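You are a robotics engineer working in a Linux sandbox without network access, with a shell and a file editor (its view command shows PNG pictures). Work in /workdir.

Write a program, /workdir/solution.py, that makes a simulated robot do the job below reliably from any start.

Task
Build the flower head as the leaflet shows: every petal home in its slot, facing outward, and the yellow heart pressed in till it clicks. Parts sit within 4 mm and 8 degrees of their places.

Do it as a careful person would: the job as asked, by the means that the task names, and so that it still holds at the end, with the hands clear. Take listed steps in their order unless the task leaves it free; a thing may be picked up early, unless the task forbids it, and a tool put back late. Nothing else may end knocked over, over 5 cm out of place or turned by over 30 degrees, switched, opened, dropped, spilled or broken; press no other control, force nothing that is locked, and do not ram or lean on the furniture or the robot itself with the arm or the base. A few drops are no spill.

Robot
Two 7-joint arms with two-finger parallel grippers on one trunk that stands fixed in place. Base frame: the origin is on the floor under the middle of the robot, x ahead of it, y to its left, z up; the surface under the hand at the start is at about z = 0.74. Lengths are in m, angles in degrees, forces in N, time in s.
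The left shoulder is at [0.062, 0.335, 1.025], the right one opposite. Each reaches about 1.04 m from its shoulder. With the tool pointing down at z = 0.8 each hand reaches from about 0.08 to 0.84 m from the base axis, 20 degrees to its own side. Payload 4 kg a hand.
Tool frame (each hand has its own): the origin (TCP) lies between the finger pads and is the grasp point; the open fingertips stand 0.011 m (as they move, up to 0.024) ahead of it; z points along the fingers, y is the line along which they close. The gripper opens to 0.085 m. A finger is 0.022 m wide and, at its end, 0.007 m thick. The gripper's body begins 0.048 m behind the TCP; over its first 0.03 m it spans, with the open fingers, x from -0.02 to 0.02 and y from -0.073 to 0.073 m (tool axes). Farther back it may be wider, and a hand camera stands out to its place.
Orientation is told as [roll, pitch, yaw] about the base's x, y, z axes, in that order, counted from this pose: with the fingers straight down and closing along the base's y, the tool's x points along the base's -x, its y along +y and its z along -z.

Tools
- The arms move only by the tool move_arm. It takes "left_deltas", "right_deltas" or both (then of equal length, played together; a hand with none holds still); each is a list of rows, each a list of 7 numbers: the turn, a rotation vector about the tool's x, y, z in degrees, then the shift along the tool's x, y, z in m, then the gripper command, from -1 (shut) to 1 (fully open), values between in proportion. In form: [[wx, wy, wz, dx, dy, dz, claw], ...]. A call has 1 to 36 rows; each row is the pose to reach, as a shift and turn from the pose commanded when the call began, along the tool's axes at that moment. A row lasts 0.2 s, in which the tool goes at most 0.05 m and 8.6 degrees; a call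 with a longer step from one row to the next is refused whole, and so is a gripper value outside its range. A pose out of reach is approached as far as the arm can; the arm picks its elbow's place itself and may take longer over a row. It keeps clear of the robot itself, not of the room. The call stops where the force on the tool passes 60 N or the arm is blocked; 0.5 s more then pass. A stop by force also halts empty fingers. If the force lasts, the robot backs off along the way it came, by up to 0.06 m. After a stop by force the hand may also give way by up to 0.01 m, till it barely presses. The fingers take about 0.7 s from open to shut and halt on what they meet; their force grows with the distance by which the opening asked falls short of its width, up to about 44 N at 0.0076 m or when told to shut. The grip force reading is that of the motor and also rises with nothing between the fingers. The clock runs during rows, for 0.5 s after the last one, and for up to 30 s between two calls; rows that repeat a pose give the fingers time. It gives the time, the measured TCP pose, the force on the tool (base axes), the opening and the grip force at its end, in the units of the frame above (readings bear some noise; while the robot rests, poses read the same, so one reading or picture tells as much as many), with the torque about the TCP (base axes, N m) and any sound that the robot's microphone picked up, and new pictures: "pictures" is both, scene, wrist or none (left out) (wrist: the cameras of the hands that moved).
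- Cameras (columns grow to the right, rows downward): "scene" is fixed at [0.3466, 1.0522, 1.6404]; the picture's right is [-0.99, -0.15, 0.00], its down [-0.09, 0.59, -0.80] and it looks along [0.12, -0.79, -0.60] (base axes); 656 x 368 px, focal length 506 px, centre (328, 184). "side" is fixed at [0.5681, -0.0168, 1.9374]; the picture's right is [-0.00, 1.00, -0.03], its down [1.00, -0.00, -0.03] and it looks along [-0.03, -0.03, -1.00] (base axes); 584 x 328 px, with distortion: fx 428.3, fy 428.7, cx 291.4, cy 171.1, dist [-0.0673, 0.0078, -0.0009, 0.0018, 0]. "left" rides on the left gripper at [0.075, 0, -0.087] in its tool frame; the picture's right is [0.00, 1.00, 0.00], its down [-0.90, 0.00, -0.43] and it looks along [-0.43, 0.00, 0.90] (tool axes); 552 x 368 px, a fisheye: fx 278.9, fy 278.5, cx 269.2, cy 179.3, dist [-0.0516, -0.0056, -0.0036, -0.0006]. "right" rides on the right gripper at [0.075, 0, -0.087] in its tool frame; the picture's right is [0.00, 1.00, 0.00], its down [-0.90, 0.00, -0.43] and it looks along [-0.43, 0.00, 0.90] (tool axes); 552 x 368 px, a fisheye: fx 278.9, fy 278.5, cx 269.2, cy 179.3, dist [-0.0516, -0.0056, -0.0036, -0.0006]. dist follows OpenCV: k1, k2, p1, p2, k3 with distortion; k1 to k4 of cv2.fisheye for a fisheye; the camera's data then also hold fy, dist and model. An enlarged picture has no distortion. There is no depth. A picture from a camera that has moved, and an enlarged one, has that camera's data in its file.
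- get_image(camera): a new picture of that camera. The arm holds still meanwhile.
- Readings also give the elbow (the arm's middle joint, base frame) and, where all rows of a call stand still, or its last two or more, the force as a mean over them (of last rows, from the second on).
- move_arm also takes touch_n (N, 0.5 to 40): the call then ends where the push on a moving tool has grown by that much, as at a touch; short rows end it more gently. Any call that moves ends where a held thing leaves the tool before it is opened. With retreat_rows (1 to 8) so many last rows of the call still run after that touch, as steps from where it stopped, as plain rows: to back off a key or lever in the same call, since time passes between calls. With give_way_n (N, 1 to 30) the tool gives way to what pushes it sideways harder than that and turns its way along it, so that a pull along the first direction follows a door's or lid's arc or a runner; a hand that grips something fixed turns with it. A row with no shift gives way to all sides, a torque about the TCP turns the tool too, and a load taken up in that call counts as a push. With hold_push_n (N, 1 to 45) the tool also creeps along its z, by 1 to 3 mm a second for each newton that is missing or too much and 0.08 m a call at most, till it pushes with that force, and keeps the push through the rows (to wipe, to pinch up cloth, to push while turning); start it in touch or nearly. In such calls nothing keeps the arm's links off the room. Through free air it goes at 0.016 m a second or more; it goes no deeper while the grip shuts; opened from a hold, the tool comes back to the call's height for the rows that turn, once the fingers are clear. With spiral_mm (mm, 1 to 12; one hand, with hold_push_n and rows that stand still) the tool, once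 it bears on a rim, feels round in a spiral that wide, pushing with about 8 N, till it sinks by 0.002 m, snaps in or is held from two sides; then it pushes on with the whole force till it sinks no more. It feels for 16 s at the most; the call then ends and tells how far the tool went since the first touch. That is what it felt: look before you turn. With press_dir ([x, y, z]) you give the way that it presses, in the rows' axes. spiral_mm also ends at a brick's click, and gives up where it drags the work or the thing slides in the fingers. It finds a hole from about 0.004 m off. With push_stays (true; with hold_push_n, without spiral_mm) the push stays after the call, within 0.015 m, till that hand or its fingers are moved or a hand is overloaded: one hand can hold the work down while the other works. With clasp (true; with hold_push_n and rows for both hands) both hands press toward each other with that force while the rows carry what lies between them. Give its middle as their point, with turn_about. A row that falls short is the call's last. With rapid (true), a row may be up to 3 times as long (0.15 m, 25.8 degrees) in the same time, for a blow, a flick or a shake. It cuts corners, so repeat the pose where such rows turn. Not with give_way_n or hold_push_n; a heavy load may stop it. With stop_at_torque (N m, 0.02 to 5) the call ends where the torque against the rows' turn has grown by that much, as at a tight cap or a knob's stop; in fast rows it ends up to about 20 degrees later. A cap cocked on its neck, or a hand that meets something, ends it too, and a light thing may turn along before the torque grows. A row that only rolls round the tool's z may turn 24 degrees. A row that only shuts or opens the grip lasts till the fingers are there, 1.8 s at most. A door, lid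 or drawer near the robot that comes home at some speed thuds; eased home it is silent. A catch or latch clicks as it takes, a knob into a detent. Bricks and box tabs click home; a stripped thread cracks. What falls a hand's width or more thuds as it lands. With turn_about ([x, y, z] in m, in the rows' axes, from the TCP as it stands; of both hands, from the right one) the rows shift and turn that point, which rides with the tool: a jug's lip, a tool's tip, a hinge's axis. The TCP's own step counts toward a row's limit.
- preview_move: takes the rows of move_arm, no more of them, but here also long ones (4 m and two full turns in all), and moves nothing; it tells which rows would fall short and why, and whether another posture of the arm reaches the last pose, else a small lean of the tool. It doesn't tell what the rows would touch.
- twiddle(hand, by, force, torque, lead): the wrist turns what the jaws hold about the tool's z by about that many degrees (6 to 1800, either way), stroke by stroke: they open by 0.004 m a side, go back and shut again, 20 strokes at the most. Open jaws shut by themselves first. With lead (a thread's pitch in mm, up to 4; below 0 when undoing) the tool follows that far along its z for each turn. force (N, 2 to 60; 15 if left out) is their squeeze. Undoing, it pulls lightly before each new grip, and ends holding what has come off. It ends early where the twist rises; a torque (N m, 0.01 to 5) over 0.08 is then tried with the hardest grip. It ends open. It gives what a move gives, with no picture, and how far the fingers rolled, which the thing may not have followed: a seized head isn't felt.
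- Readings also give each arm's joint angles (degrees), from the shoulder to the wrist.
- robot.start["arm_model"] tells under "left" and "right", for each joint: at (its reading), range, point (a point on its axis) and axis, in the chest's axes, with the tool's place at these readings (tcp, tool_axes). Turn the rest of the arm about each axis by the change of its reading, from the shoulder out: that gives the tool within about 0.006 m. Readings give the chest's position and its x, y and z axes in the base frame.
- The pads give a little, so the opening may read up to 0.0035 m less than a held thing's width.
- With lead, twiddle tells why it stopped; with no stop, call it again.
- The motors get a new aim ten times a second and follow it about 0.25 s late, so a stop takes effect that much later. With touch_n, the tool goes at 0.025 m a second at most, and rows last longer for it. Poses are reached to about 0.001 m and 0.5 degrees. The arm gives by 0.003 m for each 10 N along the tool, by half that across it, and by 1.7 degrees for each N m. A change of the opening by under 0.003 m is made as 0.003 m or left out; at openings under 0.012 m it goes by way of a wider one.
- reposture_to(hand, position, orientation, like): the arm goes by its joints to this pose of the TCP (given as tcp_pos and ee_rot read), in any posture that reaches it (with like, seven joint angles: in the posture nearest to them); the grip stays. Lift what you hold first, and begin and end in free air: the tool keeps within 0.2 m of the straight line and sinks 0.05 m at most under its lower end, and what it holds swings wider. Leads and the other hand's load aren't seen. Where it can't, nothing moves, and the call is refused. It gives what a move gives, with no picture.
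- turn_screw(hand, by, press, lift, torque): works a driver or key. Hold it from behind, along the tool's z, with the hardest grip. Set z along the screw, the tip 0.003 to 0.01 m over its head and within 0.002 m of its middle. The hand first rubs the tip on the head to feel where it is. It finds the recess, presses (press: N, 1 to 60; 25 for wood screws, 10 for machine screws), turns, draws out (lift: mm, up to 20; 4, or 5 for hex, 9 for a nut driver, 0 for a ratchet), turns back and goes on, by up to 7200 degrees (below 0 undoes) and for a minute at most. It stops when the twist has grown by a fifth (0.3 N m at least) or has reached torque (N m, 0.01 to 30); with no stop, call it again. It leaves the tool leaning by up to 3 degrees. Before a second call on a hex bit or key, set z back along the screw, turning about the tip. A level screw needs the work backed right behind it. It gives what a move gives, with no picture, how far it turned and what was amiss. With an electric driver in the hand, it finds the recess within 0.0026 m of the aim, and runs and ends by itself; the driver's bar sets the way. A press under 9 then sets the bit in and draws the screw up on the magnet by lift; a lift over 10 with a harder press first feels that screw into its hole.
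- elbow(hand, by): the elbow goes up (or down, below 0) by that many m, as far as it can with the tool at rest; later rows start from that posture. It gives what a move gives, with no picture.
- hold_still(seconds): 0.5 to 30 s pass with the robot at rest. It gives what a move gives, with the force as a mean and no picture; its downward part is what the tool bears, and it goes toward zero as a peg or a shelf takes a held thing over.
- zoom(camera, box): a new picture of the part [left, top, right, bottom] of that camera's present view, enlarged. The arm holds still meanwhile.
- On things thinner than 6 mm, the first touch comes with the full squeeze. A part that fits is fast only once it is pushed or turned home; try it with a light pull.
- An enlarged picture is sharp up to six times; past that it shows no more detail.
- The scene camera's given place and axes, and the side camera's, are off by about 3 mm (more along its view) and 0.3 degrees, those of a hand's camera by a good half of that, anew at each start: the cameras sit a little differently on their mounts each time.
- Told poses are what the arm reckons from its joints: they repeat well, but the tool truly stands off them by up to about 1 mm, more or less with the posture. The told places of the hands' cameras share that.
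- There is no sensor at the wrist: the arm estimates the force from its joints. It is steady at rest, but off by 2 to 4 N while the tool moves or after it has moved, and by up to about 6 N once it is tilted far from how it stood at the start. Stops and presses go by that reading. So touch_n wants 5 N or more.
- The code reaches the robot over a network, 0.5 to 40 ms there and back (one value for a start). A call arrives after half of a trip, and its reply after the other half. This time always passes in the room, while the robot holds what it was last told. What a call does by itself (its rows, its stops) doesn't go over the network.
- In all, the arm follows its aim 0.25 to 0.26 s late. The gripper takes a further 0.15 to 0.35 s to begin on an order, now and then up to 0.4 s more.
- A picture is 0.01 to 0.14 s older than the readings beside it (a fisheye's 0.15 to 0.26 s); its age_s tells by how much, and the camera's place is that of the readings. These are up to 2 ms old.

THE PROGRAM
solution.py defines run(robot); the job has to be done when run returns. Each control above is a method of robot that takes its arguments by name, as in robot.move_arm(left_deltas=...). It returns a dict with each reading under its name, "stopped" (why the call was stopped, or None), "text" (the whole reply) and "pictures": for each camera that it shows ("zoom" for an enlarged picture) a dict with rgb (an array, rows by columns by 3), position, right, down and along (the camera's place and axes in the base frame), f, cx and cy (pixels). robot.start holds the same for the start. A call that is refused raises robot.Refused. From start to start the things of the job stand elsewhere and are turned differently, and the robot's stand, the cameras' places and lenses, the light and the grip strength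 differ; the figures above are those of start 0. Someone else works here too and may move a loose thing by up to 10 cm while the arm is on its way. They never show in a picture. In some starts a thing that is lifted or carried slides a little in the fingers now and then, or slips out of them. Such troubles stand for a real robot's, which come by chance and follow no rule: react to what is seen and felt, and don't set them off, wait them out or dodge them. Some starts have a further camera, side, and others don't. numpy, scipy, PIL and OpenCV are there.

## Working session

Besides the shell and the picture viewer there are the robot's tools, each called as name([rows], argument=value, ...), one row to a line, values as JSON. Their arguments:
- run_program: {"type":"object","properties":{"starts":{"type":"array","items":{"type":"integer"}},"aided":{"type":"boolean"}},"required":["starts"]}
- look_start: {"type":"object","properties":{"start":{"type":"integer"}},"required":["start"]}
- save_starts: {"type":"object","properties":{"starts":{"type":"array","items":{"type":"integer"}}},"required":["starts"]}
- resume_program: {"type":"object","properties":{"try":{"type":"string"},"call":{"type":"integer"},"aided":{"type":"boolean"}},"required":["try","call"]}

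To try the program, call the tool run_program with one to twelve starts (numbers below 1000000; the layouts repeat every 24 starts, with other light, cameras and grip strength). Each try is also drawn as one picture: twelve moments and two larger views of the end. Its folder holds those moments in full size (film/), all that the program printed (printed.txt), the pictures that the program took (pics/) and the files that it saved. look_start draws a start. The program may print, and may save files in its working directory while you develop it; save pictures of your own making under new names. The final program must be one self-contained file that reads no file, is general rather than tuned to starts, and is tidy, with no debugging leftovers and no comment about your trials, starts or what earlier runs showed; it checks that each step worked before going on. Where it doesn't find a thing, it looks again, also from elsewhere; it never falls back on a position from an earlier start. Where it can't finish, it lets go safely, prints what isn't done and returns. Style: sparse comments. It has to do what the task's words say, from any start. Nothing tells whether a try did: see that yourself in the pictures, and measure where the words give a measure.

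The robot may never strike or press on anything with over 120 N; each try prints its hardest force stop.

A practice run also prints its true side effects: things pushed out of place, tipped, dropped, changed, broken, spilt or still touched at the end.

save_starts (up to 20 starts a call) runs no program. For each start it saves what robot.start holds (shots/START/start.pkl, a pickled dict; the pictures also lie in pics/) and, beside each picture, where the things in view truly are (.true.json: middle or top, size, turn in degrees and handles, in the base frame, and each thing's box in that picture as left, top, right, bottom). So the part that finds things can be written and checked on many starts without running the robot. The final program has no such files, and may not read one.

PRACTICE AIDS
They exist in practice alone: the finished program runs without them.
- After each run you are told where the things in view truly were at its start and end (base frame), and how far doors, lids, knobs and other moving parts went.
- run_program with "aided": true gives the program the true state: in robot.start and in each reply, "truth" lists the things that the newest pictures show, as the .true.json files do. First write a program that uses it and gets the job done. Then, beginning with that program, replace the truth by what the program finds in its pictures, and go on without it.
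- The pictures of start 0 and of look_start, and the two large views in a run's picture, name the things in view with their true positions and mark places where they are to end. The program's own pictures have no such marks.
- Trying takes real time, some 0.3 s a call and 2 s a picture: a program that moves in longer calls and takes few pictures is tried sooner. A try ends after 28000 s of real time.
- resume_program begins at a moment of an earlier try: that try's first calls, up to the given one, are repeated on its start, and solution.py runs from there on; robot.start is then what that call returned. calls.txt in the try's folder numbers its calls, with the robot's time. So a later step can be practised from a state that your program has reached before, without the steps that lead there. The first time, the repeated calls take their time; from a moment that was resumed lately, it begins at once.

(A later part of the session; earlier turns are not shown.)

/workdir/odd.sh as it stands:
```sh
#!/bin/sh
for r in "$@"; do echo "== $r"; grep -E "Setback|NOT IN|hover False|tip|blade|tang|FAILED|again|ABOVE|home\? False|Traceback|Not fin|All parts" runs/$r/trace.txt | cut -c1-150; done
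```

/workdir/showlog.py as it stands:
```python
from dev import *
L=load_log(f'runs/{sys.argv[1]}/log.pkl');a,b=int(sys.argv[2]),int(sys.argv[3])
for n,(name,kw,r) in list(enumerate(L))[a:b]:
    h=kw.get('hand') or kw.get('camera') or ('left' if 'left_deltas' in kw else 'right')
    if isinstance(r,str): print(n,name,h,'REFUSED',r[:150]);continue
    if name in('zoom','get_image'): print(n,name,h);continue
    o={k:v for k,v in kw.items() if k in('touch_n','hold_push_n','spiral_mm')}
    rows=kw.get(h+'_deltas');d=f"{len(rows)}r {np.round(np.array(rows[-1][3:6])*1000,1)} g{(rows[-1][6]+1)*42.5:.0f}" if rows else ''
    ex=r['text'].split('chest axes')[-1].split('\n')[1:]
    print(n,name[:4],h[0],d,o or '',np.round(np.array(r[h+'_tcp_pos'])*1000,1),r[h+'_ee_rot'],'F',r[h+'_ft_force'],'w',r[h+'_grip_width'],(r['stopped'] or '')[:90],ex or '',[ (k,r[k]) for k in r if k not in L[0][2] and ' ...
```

View /workdir/v/a.png

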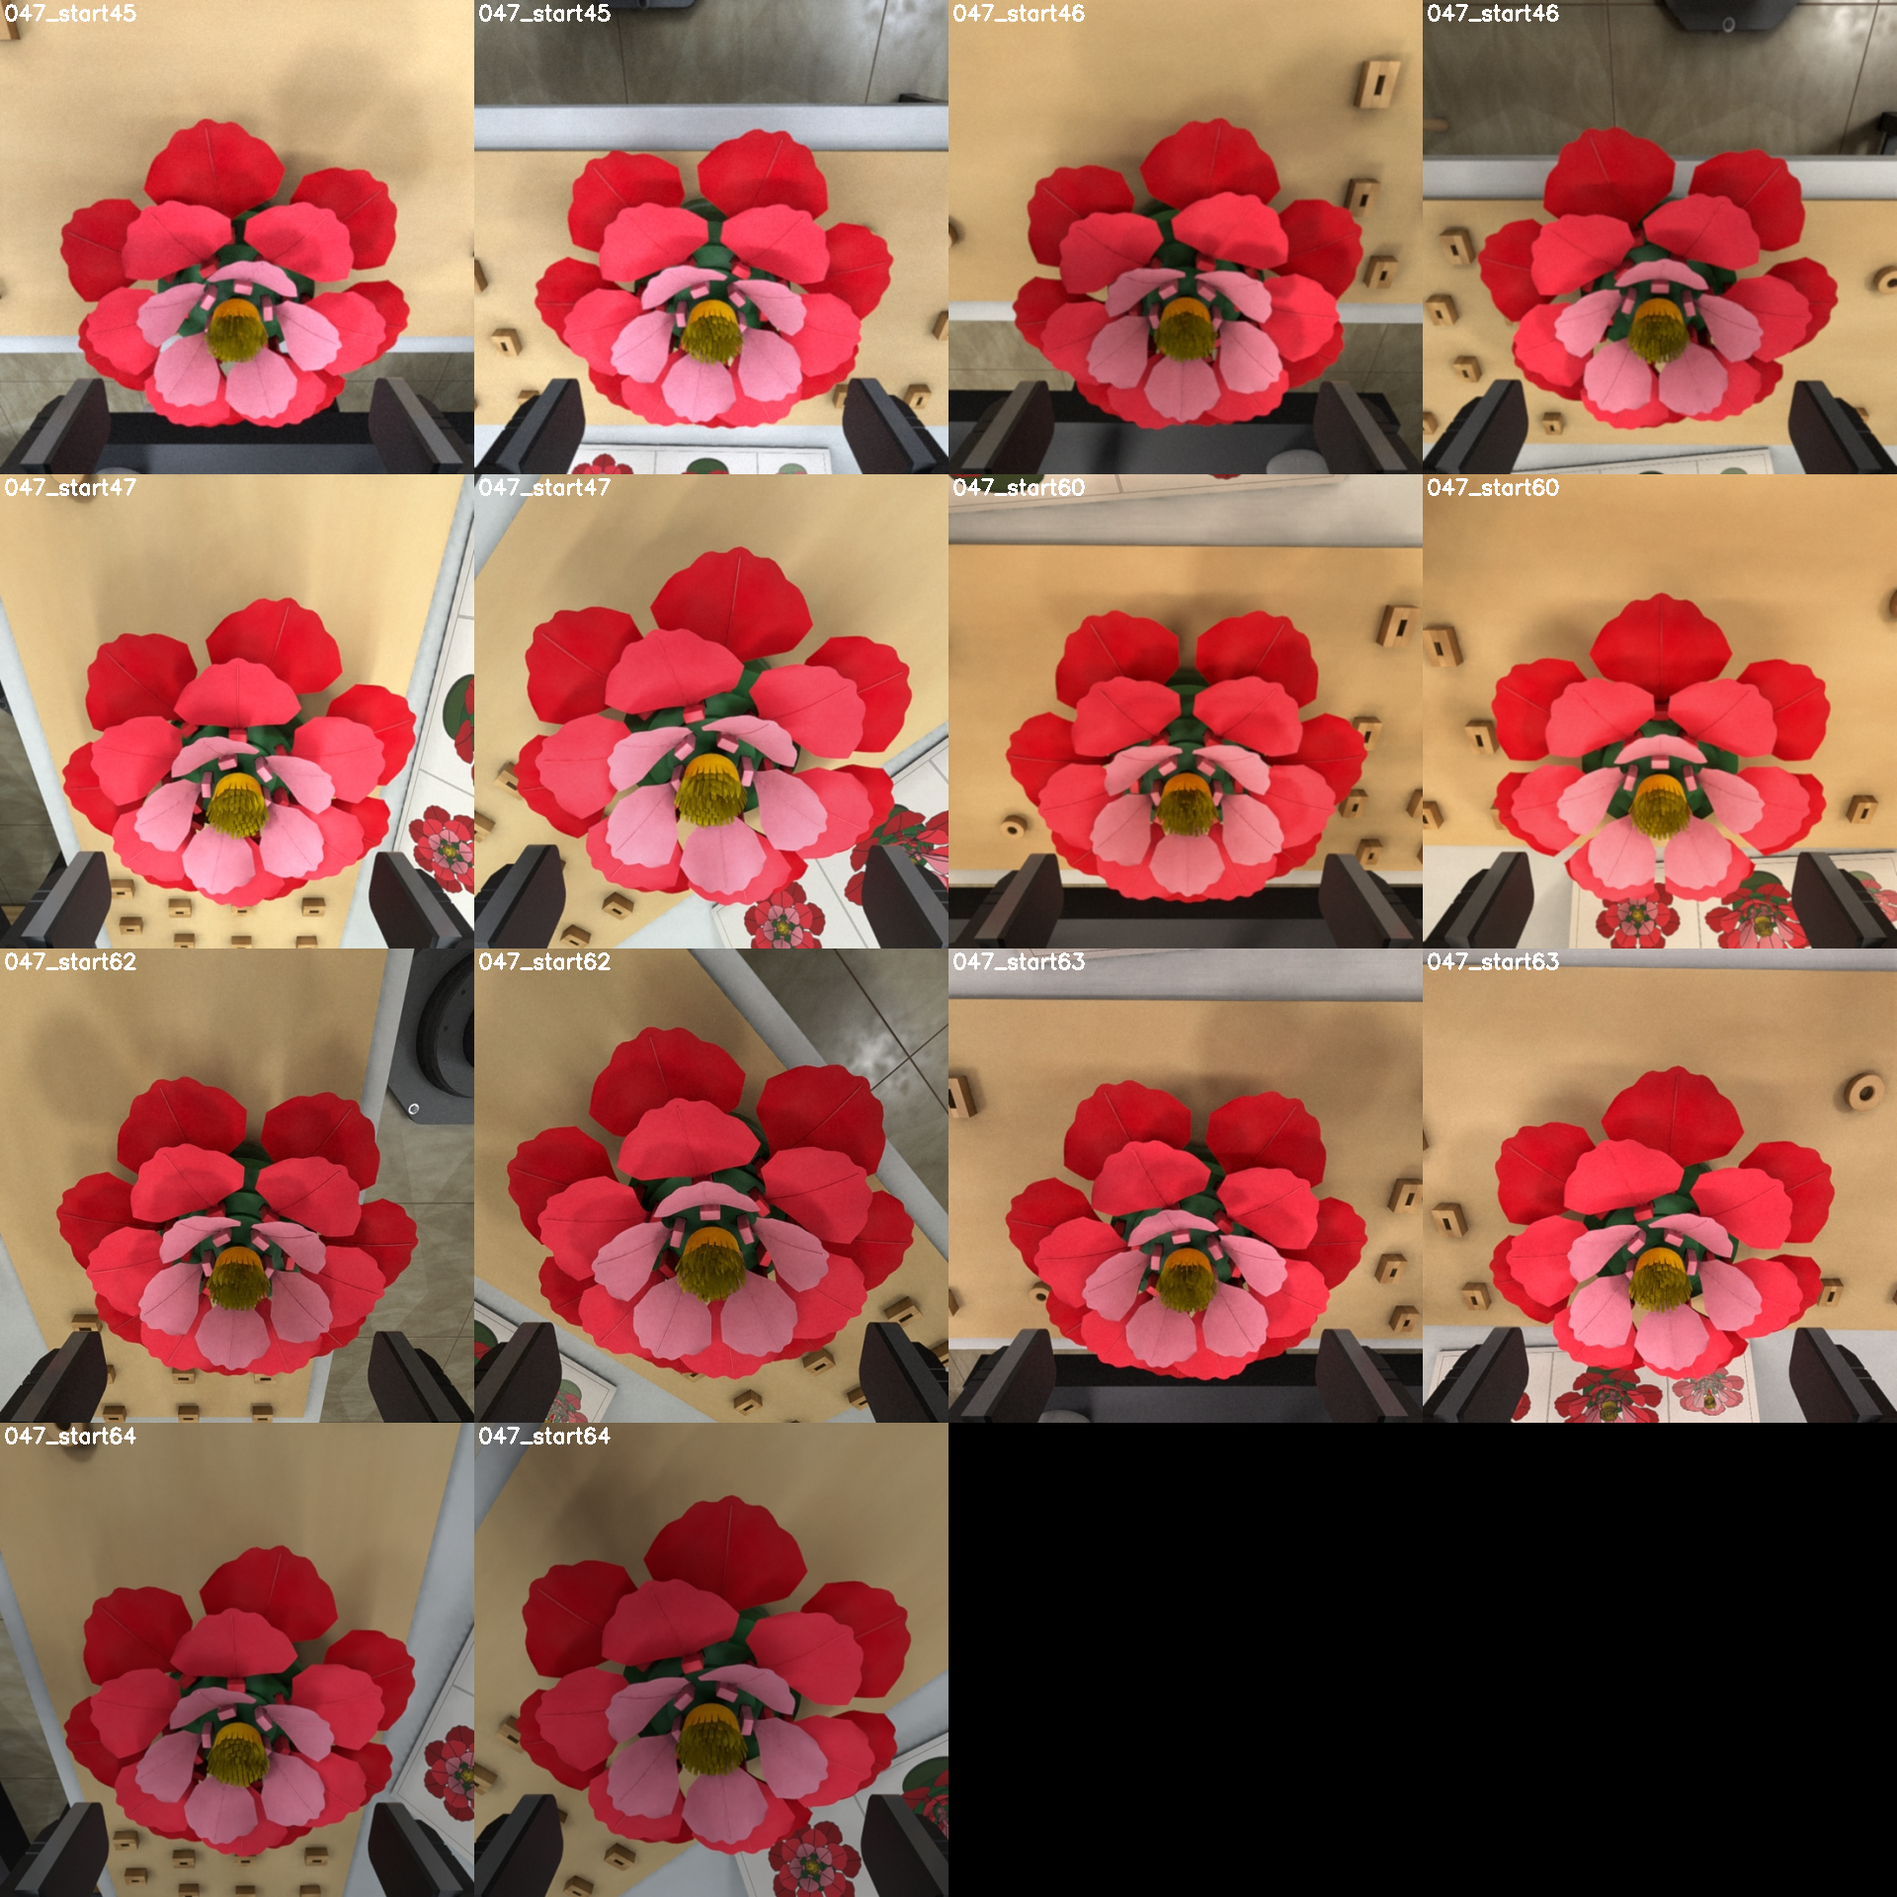

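run_program(starts=[61,1013,1076,1037,1118,1107,1059,58])

```text
start 61: the program ran to its end; ended at 1461 s after 691 calls; force stops 0; side effects: none; picture: runs/054_start61/film.png
truly, at the start (base frame, m): flower hub middle [0.573, -0.075, 0.792], turned -91.0 degrees; large flower petal middle [0.443, 0.308, 0.774], turned -91.0 degrees; large flower petal middle [0.556, 0.307, 0.774], turned -91.0 degrees; large flower petal middle [0.669, 0.305, 0.774], turned -91.0 degrees; large flower petal middle [0.442, 0.214, 0.774], turned -91.0 degrees; large flower petal middle [0.555, 0.213, 0.774], turned -91.0 degrees; large flower petal middle [0.846, 0.262, 0.744], turned 10.0 degrees; large flower petal middle [0.667, 0.117, 0.774], turned -91.0 degrees; medium flower petal middle [0.576, -0.285, 0.783], turned -91.0 degrees; medium flower petal middle [0.575, -0.374, 0.783], turned -91.0 degrees; medium flower petal middle [0.574, -0.463, 0.783], turned -91.0 degrees; medium flower petal middle [0.676, -0.286, 0.783], turned -91.0 degrees; medium flower petal middle [0.675, -0.375, 0.783], turned -91.0 degrees; medium flower petal middle [0.674, -0.464, 0.783], turned -91.0 degrees; small flower petal middle [0.621, -0.179, 0.751], turned 31.0 degrees; small flower petal middle [0.488, -0.366, 0.79], turned -91.0 degrees
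truly, at the end (base frame, m): flower hub middle [0.566, -0.078, 0.792], turned -90.0 degrees; large flower petal middle [0.506, -0.002, 0.833], turned 128.0 degrees; large flower petal middle [0.654, -0.037, 0.833], turned 25.0 degrees; large flower petal middle [0.587, -0.173, 0.833], turned -78.0 degrees; large flower petal middle [0.589, 0.016, 0.833], turned 77.0 degrees; large flower petal middle [0.469, -0.078, 0.833], turned 180.0 degrees; large flower petal middle [0.505, -0.154, 0.833], turned -129.0 degrees; large flower petal middle [0.653, -0.121, 0.833], turned -26.0 degrees; medium flower petal middle [0.566, -0.152, 0.849], turned -90.0 degrees; medium flower petal middle [0.629, -0.116, 0.849], turned -30.0 degrees; medium flower petal middle [0.502, -0.115, 0.849], turned -150.0 degrees; medium flower petal middle [0.503, -0.041, 0.849], turned 150.0 degrees; medium flower petal middle [0.567, -0.005, 0.849], turned 90.0 degrees; medium flower petal middle [0.63, -0.042, 0.849], turned 30.0 degrees; small flower petal middle [0.552, -0.034, 0.861], turned 108.0 degrees; small flower petal middle [0.604, -0.106, 0.861], turned -36.0 degrees
[689] The flower head is built.
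cpu 70 calls 691 refused 3

start 1013: the program ran to its end; ended at 1419 s after 678 calls; force stops 0; side effects: none; picture: runs/054_start1013/film.png
truly, at the start (base frame, m): flower hub middle [0.482, 0.039, 0.792], turned -17.0 degrees; large flower petal middle [0.389, 0.379, 0.774], turned -91.0 degrees; large flower petal middle [0.502, 0.377, 0.774], turned -91.0 degrees; large flower petal middle [0.69, 0.406, 0.744], turned -61.0 degrees; large flower petal middle [0.387, 0.285, 0.774], turned -91.0 degrees; large flower petal middle [0.5, 0.283, 0.774], turned -91.0 degrees; large flower petal middle [0.613, 0.282, 0.774], turned -91.0 degrees; large flower petal middle [0.612, 0.188, 0.774], turned -91.0 degrees; medium flower petal middle [0.517, -0.214, 0.783], turned -91.0 degrees; medium flower petal middle [0.516, -0.303, 0.783], turned -91.0 degrees; medium flower petal middle [0.515, -0.392, 0.783], turned -91.0 degrees; medium flower petal middle [0.617, -0.216, 0.783], turned -91.0 degrees; medium flower petal middle [0.616, -0.305, 0.783], turned -91.0 degrees; medium flower petal middle [0.615, -0.394, 0.783], turned -91.0 degrees; small flower petal middle [0.347, -0.093, 0.749], turned -177.0 degrees; small flower petal middle [0.409, -0.485, 0.747], turned -95.0 degrees
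truly, at the end (base frame, m): flower hub middle [0.481, 0.035, 0.792], turned -17.0 degrees; large flower petal middle [0.578, 0.029, 0.833], turned -4.0 degrees; large flower petal middle [0.396, 0.083, 0.833], turned 150.0 degrees; large flower petal middle [0.453, -0.058, 0.833], turned -107.0 degrees; large flower petal middle [0.547, 0.107, 0.833], turned 48.0 degrees; large flower petal middle [0.466, 0.131, 0.833], turned 99.0 degrees; large flower petal middle [0.391, -0.001, 0.833], turned -158.0 degrees; large flower petal middle [0.536, -0.044, 0.833], turned -55.0 degrees; medium flower petal middle [0.551, 0.014, 0.849], turned -17.0 degrees; medium flower petal middle [0.498, -0.036, 0.849], turned -77.0 degrees; medium flower petal middle [0.428, -0.015, 0.849], turned -137.0 degrees; medium flower petal middle [0.41, 0.056, 0.849], turned 163.0 degrees; medium flower petal middle [0.464, 0.107, 0.849], turned 103.0 degrees; medium flower petal middle [0.535, 0.085, 0.849], turned 43.0 degrees; small flower petal middle [0.466, 0.079, 0.861], turned 109.0 degrees; small flower petal middle [0.435, 0.034, 0.861], turned -179.0 degrees
[676] The flower head is built.
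cpu 104 calls 678 refused 0

start 1076: the program ran to its end; ended at 1297 s after 674 calls; force stops 0; side effects: none; picture: runs/054_start1076/film.png
truly, at the start (base frame, m): flower hub middle [0.465, 0.061, 0.792], turned -46.0 degrees; large flower petal middle [0.497, 0.431, 0.774], turned -90.0 degrees; large flower petal middle [0.61, 0.431, 0.774], turned -90.0 degrees; large flower petal middle [0.723, 0.431, 0.774], turned -90.0 degrees; large flower petal middle [0.497, 0.337, 0.774], turned -90.0 degrees; large flower petal middle [0.61, 0.337, 0.774], turned -90.0 degrees; large flower petal middle [0.723, 0.337, 0.774], turned -90.0 degrees; large flower petal middle [0.723, 0.243, 0.774], turned -90.0 degrees; medium flower petal middle [0.635, -0.161, 0.783], turned -90.0 degrees; medium flower petal middle [0.635, -0.25, 0.783], turned -90.0 degrees; medium flower petal middle [0.635, -0.339, 0.783], turned -90.0 degrees; medium flower petal middle [0.735, -0.161, 0.783], turned -90.0 degrees; medium flower petal middle [0.735, -0.25, 0.783], turned -90.0 degrees; medium flower petal middle [0.735, -0.339, 0.783], turned -90.0 degrees; small flower petal middle [0.548, -0.163, 0.79], turned -90.0 degrees; small flower petal middle [0.433, -0.192, 0.747], turned -65.0 degrees
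truly, at the end (base frame, m): flower hub middle [0.464, 0.066, 0.792], turned -46.0 degrees; large flower petal middle [0.556, 0.097, 0.833], turned 18.0 degrees; large flower petal middle [0.368, 0.079, 0.833], turned 173.0 degrees; large flower petal middle [0.545, 0.013, 0.833], turned -33.0 degrees; large flower petal middle [0.497, 0.157, 0.833], turned 70.0 degrees; large flower petal middle [0.414, 0.149, 0.833], turned 121.0 degrees; large flower petal middle [0.473, -0.03, 0.833], turned -85.0 degrees; large flower petal middle [0.394, -0.001, 0.833], turned -136.0 degrees; medium flower petal middle [0.515, 0.013, 0.849], turned -46.0 degrees; medium flower petal middle [0.444, -0.004, 0.849], turned -106.0 degrees; medium flower petal middle [0.535, 0.084, 0.849], turned 14.0 degrees; medium flower petal middle [0.392, 0.048, 0.849], turned -166.0 degrees; medium flower petal middle [0.413, 0.119, 0.849], turned 134.0 degrees; medium flower petal middle [0.484, 0.137, 0.849], turned 74.0 degrees; small flower petal middle [0.423, 0.088, 0.861], turned 152.0 degrees; small flower petal middle [0.472, 0.112, 0.861], turned 80.0 degrees
[672] The flower head is built.
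cpu 62 calls 674 refused 0

start 1037: the program ran to its end; ended at 1570 s after 730 calls; force stops 0; side effects: none; picture: runs/054_start1037/film.png
truly, at the start (base frame, m): flower hub middle [0.482, 0.039, 0.792], turned -17.0 degrees; large flower petal middle [0.389, 0.379, 0.774], turned -91.0 degrees; large flower petal middle [0.502, 0.377, 0.774], turned -91.0 degrees; large flower petal middle [0.69, 0.406, 0.744], turned -61.0 degrees; large flower petal middle [0.387, 0.285, 0.774], turned -91.0 degrees; large flower petal middle [0.5, 0.283, 0.774], turned -91.0 degrees; large flower petal middle [0.613, 0.282, 0.774], turned -91.0 degrees; large flower petal middle [0.612, 0.188, 0.774], turned -91.0 degrees; medium flower petal middle [0.517, -0.214, 0.783], turned -91.0 degrees; medium flower petal middle [0.516, -0.303, 0.783], turned -91.0 degrees; medium flower petal middle [0.515, -0.392, 0.783], turned -91.0 degrees; medium flower petal middle [0.617, -0.216, 0.783], turned -91.0 degrees; medium flower petal middle [0.616, -0.305, 0.783], turned -91.0 degrees; medium flower petal middle [0.615, -0.394, 0.783], turned -91.0 degrees; small flower petal middle [0.347, -0.093, 0.749], turned -177.0 degrees; small flower petal middle [0.409, -0.485, 0.747], turned -95.0 degrees
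truly, at the end (base frame, m): flower hub middle [0.479, 0.034, 0.792], turned -17.0 degrees; large flower petal middle [0.576, 0.027, 0.833], turned -4.0 degrees; large flower petal middle [0.465, 0.13, 0.833], turned 98.0 degrees; large flower petal middle [0.388, -0.001, 0.833], turned -159.0 degrees; large flower petal middle [0.545, 0.105, 0.833], turned 47.0 degrees; large flower petal middle [0.395, 0.083, 0.833], turned 150.0 degrees; large flower petal middle [0.45, -0.058, 0.833], turned -107.0 degrees; large flower petal middle [0.533, -0.046, 0.833], turned -56.0 degrees; medium flower petal middle [0.549, 0.013, 0.849], turned -17.0 degrees; medium flower petal middle [0.495, -0.037, 0.849], turned -77.0 degrees; medium flower petal middle [0.425, -0.016, 0.849], turned -137.0 degrees; medium flower petal middle [0.409, 0.056, 0.849], turned 163.0 degrees; medium flower petal middle [0.463, 0.106, 0.849], turned 103.0 degrees; medium flower petal middle [0.533, 0.084, 0.849], turned 43.0 degrees; small flower petal middle [0.465, -0.01, 0.861], turned -107.0 degrees; small flower petal middle [0.464, 0.078, 0.861], turned 109.0 degrees
[728] The flower head is built.
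cpu 122 calls 730 refused 0

start 1118: the program ran to its end; ended at 1520 s after 711 calls; force stops 0; side effects: none; picture: runs/054_start1118/film.png
truly, at the start (base frame, m): flower hub middle [0.576, 0.123, 0.792], turned 173.0 degrees; large flower petal middle [0.53, 0.456, 0.761], turned -92.0 degrees; large flower petal middle [0.649, 0.428, 0.774], turned -91.0 degrees; large flower petal middle [0.793, 0.486, 0.747], turned 172.0 degrees; large flower petal middle [0.535, 0.335, 0.774], turned -91.0 degrees; large flower petal middle [0.648, 0.334, 0.774], turned -91.0 degrees; large flower petal middle [0.761, 0.332, 0.774], turned -91.0 degrees; large flower petal middle [0.759, 0.238, 0.774], turned -91.0 degrees; medium flower petal middle [0.666, -0.164, 0.783], turned -91.0 degrees; medium flower petal middle [0.665, -0.253, 0.783], turned -91.0 degrees; medium flower petal middle [0.664, -0.342, 0.783], turned -91.0 degrees; medium flower petal middle [0.766, -0.165, 0.783], turned -91.0 degrees; medium flower petal middle [0.765, -0.254, 0.783], turned -91.0 degrees; medium flower petal middle [0.862, -0.395, 0.742], turned -51.0 degrees; small flower petal middle [0.514, -0.03, 0.751], turned 111.0 degrees; small flower petal middle [0.625, -0.031, 0.751], turned 129.0 degrees
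truly, at the end (base frame, m): flower hub middle [0.576, 0.123, 0.792], turned 174.0 degrees; large flower petal middle [0.587, 0.219, 0.833], turned 84.0 degrees; large flower petal middle [0.609, 0.031, 0.833], turned -71.0 degrees; large flower petal middle [0.508, 0.191, 0.833], turned 135.0 degrees; large flower petal middle [0.659, 0.174, 0.833], turned 32.0 degrees; large flower petal middle [0.48, 0.112, 0.833], turned -173.0 degrees; large flower petal middle [0.525, 0.041, 0.833], turned -122.0 degrees; large flower petal middle [0.668, 0.091, 0.833], turned -19.0 degrees; medium flower petal middle [0.533, 0.064, 0.849], turned -126.0 degrees; medium flower petal middle [0.503, 0.131, 0.849], turned 174.0 degrees; medium flower petal middle [0.606, 0.056, 0.849], turned -66.0 degrees; medium flower petal middle [0.62, 0.182, 0.849], turned 54.0 degrees; medium flower petal middle [0.649, 0.115, 0.849], turned -6.0 degrees; medium flower petal middle [0.911, -0.29, 0.77], turned 20.0 degrees; small flower petal middle [0.521, -0.053, 0.751], turned -150.0 degrees; small flower petal middle [0.625, -0.084, 0.751], turned -150.0 degrees
[504] Setback: a part slipped out of the fingers.
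[547] Setback: no medium petal to take.
[587] Setback: no medium petal to take.
[627] Setback: no medium petal to take.
[668] Setback: no medium petal to take.
[709] Not finished: no medium petal that can be taken is in sight. Seats still empty: {'large petal': 0, 'medium petal': 1, 'small petal': 5, 'heart': 1}.
cpu 263 calls 711 refused 1

start 1107: the program ran to its end; ended at 1519 s after 749 calls; force stops 0; side effects: none; picture: runs/054_start1107/film.png
truly, at the start (base frame, m): flower hub middle [0.594, 0.0, 0.792], turned 134.0 degrees; large flower petal middle [0.502, 0.409, 0.744], turned 171.0 degrees; large flower petal middle [0.66, 0.331, 0.774], turned -90.0 degrees; large flower petal middle [0.769, 0.379, 0.754], turned -149.0 degrees; large flower petal middle [0.547, 0.237, 0.774], turned -90.0 degrees; large flower petal middle [0.66, 0.237, 0.774], turned -90.0 degrees; large flower petal middle [0.773, 0.237, 0.774], turned -90.0 degrees; large flower petal middle [0.773, 0.143, 0.774], turned -90.0 degrees; medium flower petal middle [0.685, -0.26, 0.783], turned -90.0 degrees; medium flower petal middle [0.685, -0.349, 0.783], turned -90.0 degrees; medium flower petal middle [0.584, -0.548, 0.742], turned -96.0 degrees; medium flower petal middle [0.785, -0.26, 0.783], turned -90.0 degrees; medium flower petal middle [0.785, -0.349, 0.783], turned -90.0 degrees; medium flower petal middle [0.785, -0.438, 0.783], turned -90.0 degrees; small flower petal middle [0.598, -0.262, 0.79], turned -90.0 degrees; small flower petal middle [0.723, -0.495, 0.747], turned -32.0 degrees
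truly, at the end (base frame, m): flower hub middle [0.587, -0.001, 0.792], turned 134.0 degrees; large flower petal middle [0.553, -0.092, 0.833], turned -110.0 degrees; large flower petal middle [0.495, -0.032, 0.833], turned -161.0 degrees; large flower petal middle [0.505, 0.052, 0.833], turned 147.0 degrees; large flower petal middle [0.656, 0.066, 0.833], turned 44.0 degrees; large flower petal middle [0.637, -0.084, 0.833], turned -59.0 degrees; large flower petal middle [0.577, 0.095, 0.833], turned 96.0 degrees; large flower petal middle [0.683, -0.013, 0.833], turned -7.0 degrees; medium flower petal middle [0.515, -0.019, 0.849], turned -166.0 degrees; medium flower petal middle [0.638, -0.054, 0.849], turned -46.0 degrees; medium flower petal middle [0.567, -0.072, 0.849], turned -106.0 degrees; medium flower petal middle [0.535, 0.051, 0.849], turned 134.0 degrees; medium flower petal middle [0.606, 0.07, 0.849], turned 74.0 degrees; medium flower petal middle [0.658, 0.017, 0.849], turned 14.0 degrees; small flower petal middle [0.628, -0.023, 0.861], turned -28.0 degrees; small flower petal middle [0.541, -0.008, 0.861], turned -172.0 degrees
[206] Setback: a part slipped out of the fingers.
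[747] The flower head is built.
cpu 112 calls 749 refused 2

start 1059: the program ran to its end; ended at 1433 s after 686 calls; force stops 0; side effects: none; picture: runs/054_start1059/film.png
truly, at the start (base frame, m): flower hub middle [0.594, 0.0, 0.792], turned 134.0 degrees; large flower petal middle [0.502, 0.409, 0.744], turned 171.0 degrees; large flower petal middle [0.66, 0.331, 0.774], turned -90.0 degrees; large flower petal middle [0.769, 0.379, 0.754], turned -149.0 degrees; large flower petal middle [0.547, 0.237, 0.774], turned -90.0 degrees; large flower petal middle [0.66, 0.237, 0.774], turned -90.0 degrees; large flower petal middle [0.773, 0.237, 0.774], turned -90.0 degrees; large flower petal middle [0.773, 0.143, 0.774], turned -90.0 degrees; medium flower petal middle [0.685, -0.26, 0.783], turned -90.0 degrees; medium flower petal middle [0.685, -0.349, 0.783], turned -90.0 degrees; medium flower petal middle [0.584, -0.548, 0.742], turned -96.0 degrees; medium flower petal middle [0.785, -0.26, 0.783], turned -90.0 degrees; medium flower petal middle [0.785, -0.349, 0.783], turned -90.0 degrees; medium flower petal middle [0.785, -0.438, 0.783], turned -90.0 degrees; small flower petal middle [0.598, -0.262, 0.79], turned -90.0 degrees; small flower petal middle [0.723, -0.495, 0.747], turned -32.0 degrees
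truly, at the end (base frame, m): flower hub middle [0.593, -0.003, 0.792], turned 134.0 degrees; large flower petal middle [0.643, -0.086, 0.833], turned -59.0 degrees; large flower petal middle [0.501, -0.033, 0.833], turned -162.0 degrees; large flower petal middle [0.512, 0.05, 0.833], turned 147.0 degrees; large flower petal middle [0.663, 0.064, 0.833], turned 44.0 degrees; large flower petal middle [0.584, 0.094, 0.833], turned 95.0 degrees; large flower petal middle [0.559, -0.094, 0.833], turned -111.0 degrees; large flower petal middle [0.689, -0.016, 0.833], turned -8.0 degrees; medium flower petal middle [0.521, -0.021, 0.849], turned -166.0 degrees; medium flower petal middle [0.643, -0.056, 0.849], turned -46.0 degrees; medium flower petal middle [0.572, -0.074, 0.849], turned -106.0 degrees; medium flower petal middle [0.542, 0.05, 0.849], turned 134.0 degrees; medium flower petal middle [0.613, 0.068, 0.849], turned 74.0 degrees; medium flower petal middle [0.664, 0.014, 0.849], turned 14.0 degrees; small flower petal middle [0.585, -0.049, 0.861], turned -100.0 degrees; small flower petal middle [0.572, 0.039, 0.861], turned 116.0 degrees
[684] The flower head is built.
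cpu 85 calls 686 refused 1

start 58: the program ran to its end; ended at 1590 s after 761 calls; force stops 0; side effects: none; picture: runs/054_start58/film.png
truly, at the start (base frame, m): flower hub middle [0.63, 0.05, 0.792], turned -90.0 degrees; large flower petal middle [0.497, 0.431, 0.774], turned -90.0 degrees; large flower petal middle [0.61, 0.431, 0.774], turned -90.0 degrees; large flower petal middle [0.723, 0.431, 0.774], turned -90.0 degrees; large flower petal middle [0.497, 0.337, 0.774], turned -90.0 degrees; large flower petal middle [0.61, 0.337, 0.774], turned -90.0 degrees; large flower petal middle [0.723, 0.337, 0.774], turned -90.0 degrees; large flower petal middle [0.723, 0.243, 0.774], turned -90.0 degrees; medium flower petal middle [0.635, -0.16, 0.783], turned -90.0 degrees; medium flower petal middle [0.635, -0.249, 0.783], turned -90.0 degrees; medium flower petal middle [0.635, -0.338, 0.783], turned -90.0 degrees; medium flower petal middle [0.735, -0.16, 0.783], turned -90.0 degrees; medium flower petal middle [0.735, -0.249, 0.783], turned -90.0 degrees; medium flower petal middle [0.735, -0.338, 0.783], turned -90.0 degrees; small flower petal middle [0.631, 0.206, 0.751], turned 45.0 degrees; small flower petal middle [0.409, -0.248, 0.764], turned -99.0 degrees
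truly, at the end (base frame, m): flower hub middle [0.627, 0.048, 0.792], turned -90.0 degrees; large flower petal middle [0.566, 0.124, 0.833], turned 129.0 degrees; large flower petal middle [0.567, -0.028, 0.833], turned -128.0 degrees; large flower petal middle [0.649, -0.047, 0.833], turned -77.0 degrees; large flower petal middle [0.53, 0.048, 0.833], turned -180.0 degrees; large flower petal middle [0.648, 0.143, 0.833], turned 77.0 degrees; large flower petal middle [0.714, 0.09, 0.833], turned 26.0 degrees; large flower petal middle [0.715, 0.006, 0.833], turned -26.0 degrees; medium flower petal middle [0.627, -0.026, 0.849], turned -90.0 degrees; medium flower petal middle [0.563, 0.011, 0.849], turned -150.0 degrees; medium flower petal middle [0.563, 0.084, 0.849], turned 150.0 degrees; medium flower petal middle [0.627, 0.121, 0.849], turned 90.0 degrees; medium flower petal middle [0.691, 0.011, 0.849], turned -30.0 degrees; medium flower petal middle [0.69, 0.085, 0.849], turned 30.0 degrees; small flower petal middle [0.664, 0.075, 0.861], turned 36.0 degrees; small flower petal middle [0.613, 0.092, 0.861], turned 108.0 degrees
[759] The flower head is built.
cpu 109 calls 761 refused 4
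```

```bash
cd /workdir; ./odd.sh 054_start61 054_start1013 054_start1076 054_start1037 054_start1118 054_start1107 054_start1059 054_start58 | cut -c1-330; grep -n "PICK" runs/054_start1118/trace.txt | tail -3; python showlog.py 054_start1118 490 508 | cut -c1-220
```

```text
== 054_start61
[437] NOT IN [0.4 0.2 4. ]
== 054_start1013
[572] PICK right small petal False blade 15 0 47 [0. 0. 3.] 14.4 False
== 054_start1076
[266] NOT IN [ 0.2  0.6 17.9]
[493] hover False 0.11 90.0 [0. 0. 0. 0. 0. 0.]
== 054_start1037
[605] hover False 0.06 86.0 [0. 0. 0. 0. 0. 0.]
[623] PICK right small petal False blade 15 0 47 [0. 0. 3.] 15.0 False
== 054_start1118
[388] NOT IN [ 0.7 -0.5 14.1]
[504] Setback: a part slipped out of the fingers.
[547] Setback: no medium petal to take.
[587] Setback: no medium petal to take.
[627] Setback: no medium petal to take.
[668] Setback: no medium petal to take.
[709] Not finished: no medium petal that can be taken is in sight. Seats still empty: {'large petal': 0, 'medium petal': 1, 'small petal': 5, 'heart':
== 054_start1107
[206] Setback: a part slipped out of the fingers.
== 054_start1059
== 054_start58
[624] PICK right small petal False blade 0 0 49 [0. 0. 3.] 14.9 False
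41:[434] PICK left medium petal False block 0 0 47 [7.5 0.  0. ] 3.2 True
44:[463] PICK right medium petal True block 10 8 11 [ 6.   0.  -1.5] 6.3 True
47:[491] PICK right medium petal False block 75 0 27 [-1.5  0.   1.5] 9.3 False
490 move r 1r [-0.  0.  0.] g85  [599.7 121.2 954.2] [0.3, -11.2, -6.1] F [-0.5, 1.1, 1.2] w 0.0847   
491 zoom right
492 repo r   [ 822.8 -343.8  930.2] [0.8, -27.4, -51.3] F [-0.7, 2.1, -0.1] w 0.0847   
493 move r 3r [21.1 -0.6 40.5] g85  [ 823.8 -344.5  884.7] [0.8, -27.4, -51.3] F [0.3, 3.4, 1.2] w 0.0847   
494 move r 4r [26.2 -0.8 50.4] g85  [ 823.3 -344.4  827.8] [0.8, -27.4, -51.3] F [0.7, 1.6, -0.1] w 0.0847   
495 zoom right
496 move r 1r [-0.  0.  0.] g29  [ 823.3 -344.4  827.8] [0.8, -27.4, -51.3] F [0.8, 1.7, -0.2] w 0.0289   
497 move r 2r [-0.2 -0.6 15.4] g29  [ 827.5 -350.1  814.3] [0.5, -28.2, -51.2] F [0.4, 3.1, 0.8] w 0.0289   
498 move r 9r [ 0.  0. 40.] g29 {'touch_n': 9} [ 839.6 -365.   778.7] [0.5, -28.1, -51.3] F [1.0, 2.9, 0.1] w 0.0289   
499 move r 1r [0. 0. 0.] g0  [ 839.6 -364.8  778.9] [0.5, -28.2, -51.2] F [1.2, 2.8, 0.3] w 0.0131   
500 move r 2r [-3.8  0.  -7.1] g0  [ 839.4 -364.7  786.8] [0.6, -28.1, -51.3] F [0.2, 2.2, -1.4] w 0.0131   
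501 move r 6r [-45.9   0.5 -86.1] g0  [ 839.1 -364.7  884.4] [0.5, -28.0, -51.2] F [-0.5, 2.4, 0.4] w 0.0131   
502 move r 2r [-21.4   0.2 -40.2] g0  [ 839.  -364.8  930.1] [0.5, -28.0, -51.3] F [1.2, 2.3, -0.4] w 0.0131   
503 reposture_to right REFUSED it found no way there; nothing moved
504 repo r   [ 821.1 -282.6  927.5] [12.2, -13.5, -87.4] F [-2.5, 1.6, 2.3] w 0.0 stopped (right hand): the held thing left the tool; the commanded pose is now the measured ['heard: thud', 'stopped (right hand): the held
505 repo r   [ 588.5 -437.8 1213. ] [33.9, -3.9, -152.3] F [0.9, 3.2, 0.9] w 0.0   
506 repo r   [ 249.7 -559.6 1080.5] [0.0, 0.1, 140.2] F [0.1, 3.7, -0.4] w 0.0   
507 move r 2r [0. 0. 0.] g0  [ 249.8 -559.9 1080.5] [0.0, 0.1, 140.1] F [0.4, 3.4, -0.4] w 0.0   
```

View /workdir/runs/054_start1118/film.png

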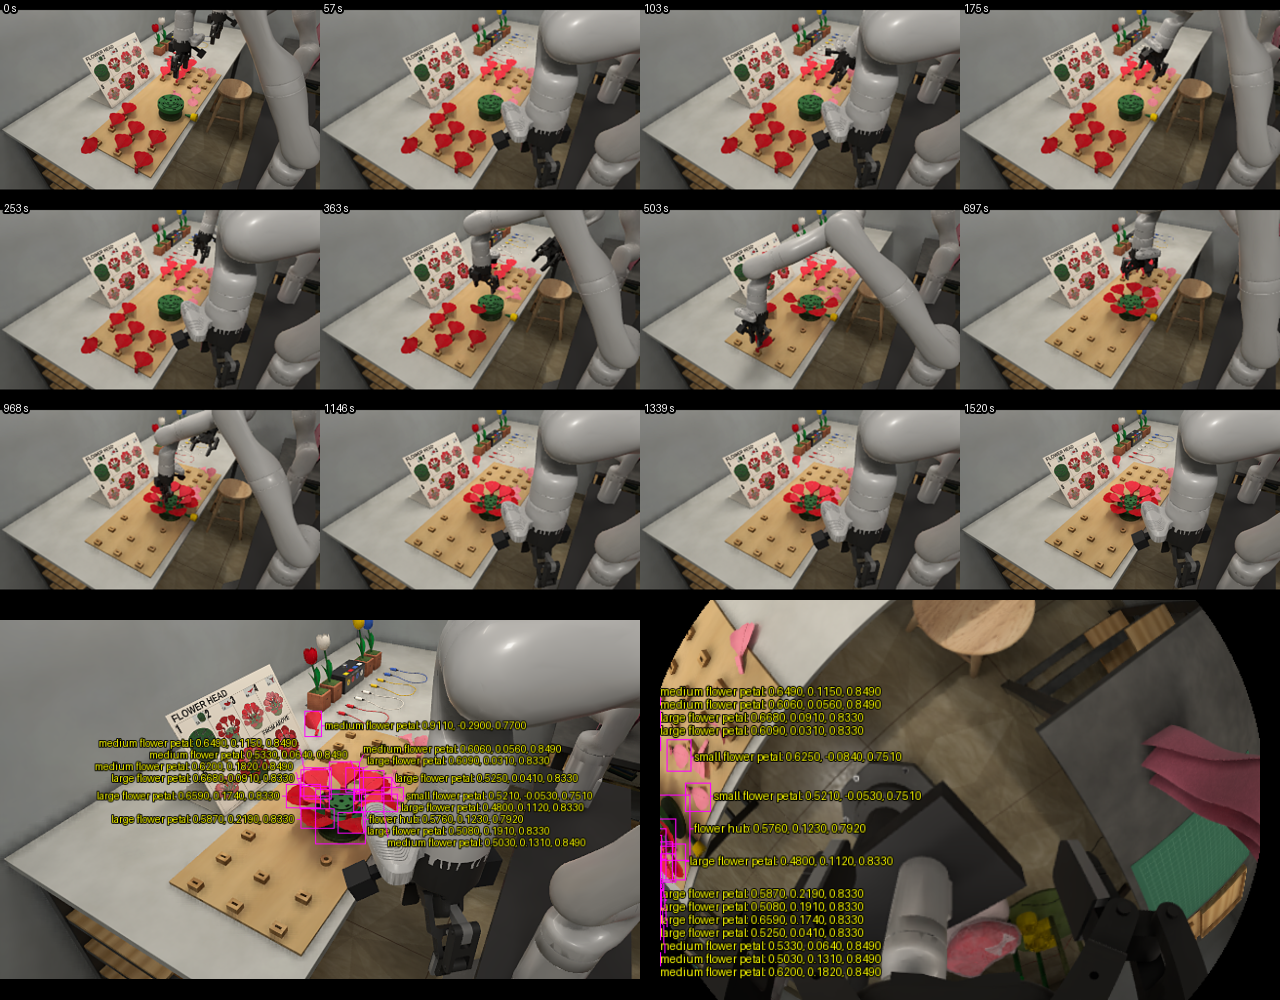

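```bash
cd /workdir; ls; wc -l src/*.py; tail -60 runs/054_start1118/trace.txt; cat runs/054_start1118/printed.txt | tail -30
```

```text
__pycache__
big_tri.npy
brief.sh
build.sh
cal0.npy
core.py
dev.py
devtail.py
diag.py
e1.py
e2.py
e3.py
e4.py
e5.py
edit.py
ends.py
fitheart.py
fithub.py
fithub2.py
fitpet.py
fitpet2.py
grip0.py
kin0.py
lib0.py
mc.py
med_tri.npy
model_big.pkl
model_med.pkl
model_sm.pkl
mont.py
odd.sh
pics
pics.py
res.sh
runs
shots
showlog.py
showsurvey.py
sm_tri.npy
solution.py
src
start0
t1.py
t10.py
t11.py
t12.py
t13.py
t14.py
t15.py
t16.py
t17.py
t18.py
t19.py
t2.py
t20.py
t21.py
t22.py
t23.py
t24.py
t25.py
t26.py
t27.py
t28.py
t29.py
t3.py
t30.py
t31.py
t32.py
t33.py
t34.py
t35.py
t36.py
t37.py
t38.py
t39.py
t4.py
t40.py
t41.py
t42.py
t43.py
t44.py
t45.py
t46.py
t47.py
t48.py
t49.py
t5.py
t50.py
t51.py
t52.py
t53.py
t54.py
t55.py
t56.py
t57.py
t58.py
t59.py
t6.py
t60.py
t61.py
t62.py
t63.py
t7.py
t8.py
t9.py
tr.py
tri.py
v
vis0.py
   287 src/a_shapes.py
   300 src/b_vision.py
   434 src/c_world.py
   172 src/d_arms.py
   447 src/e_plans.py
   180 src/f_rig.py
   470 src/g_job.py
  2290 total
[93] laid
[93] PICK right small petal False block 60 0 2 [9.  0.  7.5] 5.0 False
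[121] laid
[121] PICK left large petal False block -10 0 18 [7.5 0.  1.5] 1.6 True
[139] hover True 0.77 92.0 [1.5 0.1 0.7 0.6 0.1 0.1]
[144] in [ 0.6  0.3 -0.5]
[148] PICK left large petal False block -10 0 46 [7.5 0.  1.5] 2.7 True
[163] hover True 0.96 110.0 [ 0.5 -0.  -4.1  0.1  4.7 -0. ]
[168] in [ 0.1  0.7 -0.4]
[172] PICK left large petal True block -10 0 11 [7.5 0.  1.5] 1.5 True
[190] hover True 0.99 100.0 [-0.6  0.1  1.   0.2  0.4  0.2]
[195] in [ 0.5 -0.3  0.2]
[199] PICK left large petal True block -10 0 12 [6.  0.  1.5] 2.4 True
[214] hover True 0.9 99.0 [ 0.6 -0.   0.8  2.6 -1.6  1.4]
[219] in [ 0.  -0.2 -0.4]
[223] PICK left large petal True block -10 0 11 [7.5 0.  1.5] 1.5 True
[241] hover True 0.96 94.0 [-0.8  0.   1.2  0.5  0.6  0.3]
[246] in [0.8 0.  0.1]
[250] PICK left large petal True block -10 4 12 [7.5 0.  1.5] 2.2 True
[271] hover True 0.97 112.0 [ 1.1 -0.2  1.1 -0.4  0.4  0.6]
[276] in [ 0.6 -0.6 -0.4]
[280] PICK left large petal True block 0 4 4 [ 7.5  0.  -1.5] 3.4 True
[295] hover True 0.96 104.0 [-0.6  0.   0.1 -0.8  1.1  0.5]
[300] in [ 0.4 -0.5 -0.1]
[315] PICK right medium petal True block -10 0 12 [7.5 0.  1.5] 2.1 True
[334] hover True 0.95 78.0 [ 0.4 -0.   0.1 -0.2  0.3  0.3]
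[339] in [ 0.4 -0.  -0.3]
[343] PICK right medium petal True block -10 0 12 [7.5 0.  1.5] 2.2 True
[360] hover True 0.92 123.0 [-0.1 -0.1  0.4 -0.8  1.3  0.3]
[365] in [0.  0.  2.4]
[369] PICK right medium petal True block -10 0 12 [7.5 0.  1.5] 2.2 True
[384] hover True 0.93 44.0 [ 4.6  0.  -0.4  0.2 -9.  -0.2]
[388] NOT IN [ 0.7 -0.5 14.1]
[395] hover True 0.75 55.0 [-5.   0.1  2.7  0.5 10.7 -0.3]
[400] in [-0.2  0.3  0.2]
[404] PICK right medium petal True block 0 8 8 [7.5 0.  3. ] 9.0 False
[434] laid
[434] PICK left medium petal False block 0 0 47 [7.5 0.  0. ] 3.2 True
[454] hover True 0.96 57.0 [-1.   0.1 -0.1  0.1  1.   0.2]
[459] in [-0.1 -1.1 -0.1]
[463] PICK right medium petal True block 10 8 11 [ 6.   0.  -1.5] 6.3 True
[482] hover True 0.9 101.0 [ 0.9 -0.2 -1.2 -0.4  1.1 -0.3]
[487] in [ 0.1  0.1 -0.1]
[491] PICK right medium petal False block 75 0 27 [-1.5  0.   1.5] 9.3 False
[504] Setback: a part slipped out of the fingers.
[547] unexplained [] missing []
[547] found {2: 5, 3: 1, 1: 1} [(3, [486.0, 105.0, 755.0], [-178.0, 0.0, 80.0]), (2, [549.0, -34.0, 758.0], [-150.0, 0.0, 62.0]), (2, [654.0, -66.0, 758.0], [-150.0, 1.0, 62.0]), (2, [547.0, -177.0, 759.0], [102.0, -0.0, 62.0]), (2, [563.0, -362.0, 757.0], [-43.0, -0.0, 68.0]), (1, [884.0, -275.0, 748.0], [109.0, 44.0, -91.0])]
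[547] Setback: no medium petal to take.
[587] unexplained [array([ 870., -450.,  757.])] missing []
[587] found {2: 5, 3: 1, 1: 1} [(3, [487.0, 102.0, 758.0], [-179.0, 0.0, 82.0]), (2, [549.0, -35.0, 759.0], [-150.0, 1.0, 62.0]), (1, [884.0, -275.0, 748.0], [109.0, 44.0, -90.0]), (2, [654.0, -66.0, 759.0], [-150.0, 1.0, 62.0]), (2, [547.0, -177.0, 759.0], [102.0, 0.0, 62.0]), (2, [563.0, -363.0, 757.0], [-43.0, -1.0, 68.0])]
[587] Setback: no medium petal to take.
[627] unexplained [] missing []
[627] found {2: 5, 3: 1, 1: 1} [(3, [487.0, 103.0, 758.0], [-180.0, 0.0, 84.0]), (2, [654.0, -66.0, 759.0], [-150.0, 1.0, 62.0]), (2, [547.0, -177.0, 760.0], [102.0, 0.0, 62.0]), (2, [549.0, -35.0, 759.0], [-150.0, 0.0, 62.0]), (1, [884.0, -276.0, 748.0], [109.0, 44.0, -90.0]), (2, [564.0, -363.0, 757.0], [-43.0, -0.0, 68.0])]
[627] Setback: no medium petal to take.
[668] unexplained [] missing [3]
[668] found {2: 5, 1: 1} [(2, [547.0, -177.0, 760.0], [102.0, 1.0, 62.0]), (2, [549.0, -35.0, 758.0], [-150.0, 0.0, 61.0]), (2, [654.0, -66.0, 759.0], [-150.0, 1.0, 62.0]), (1, [885.0, -276.0, 747.0], [109.0, 43.0, -90.0]), (2, [564.0, -363.0, 756.0], [-43.0, -1.0, 68.0])]
[668] Setback: no medium petal to take.
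[709] unexplained [array([ 875., -450.,  757.])] missing []
[709] found {2: 5, 3: 1, 1: 1} [(3, [487.0, 102.0, 758.0], [-179.0, 0.0, 83.0]), (2, [550.0, -35.0, 759.0], [-150.0, 1.0, 62.0]), (2, [654.0, -66.0, 759.0], [-150.0, 1.0, 62.0]), (2, [547.0, -177.0, 759.0], [102.0, 0.0, 62.0]), (2, [564.0, -363.0, 757.0], [-43.0, -0.0, 68.0]), (1, [884.0, -275.0, 748.0], [109.0, 44.0, -90.0])]
[709] Not finished: no medium petal that can be taken is in sight. Seats still empty: {'large petal': 0, 'medium petal': 1, 'small petal': 5, 'heart': 1}.
[504] Setback: a part slipped out of the fingers.
[547] Setback: no medium petal to take.
[587] Setback: no medium petal to take.
[627] Setback: no medium petal to take.
[668] Setback: no medium petal to take.
[709] Not finished: no medium petal that can be taken is in sight. Seats still empty: {'large petal': 0, 'medium petal': 1, 'small petal': 5, 'heart': 1}.
cpu 263 calls 711 refused 1
```

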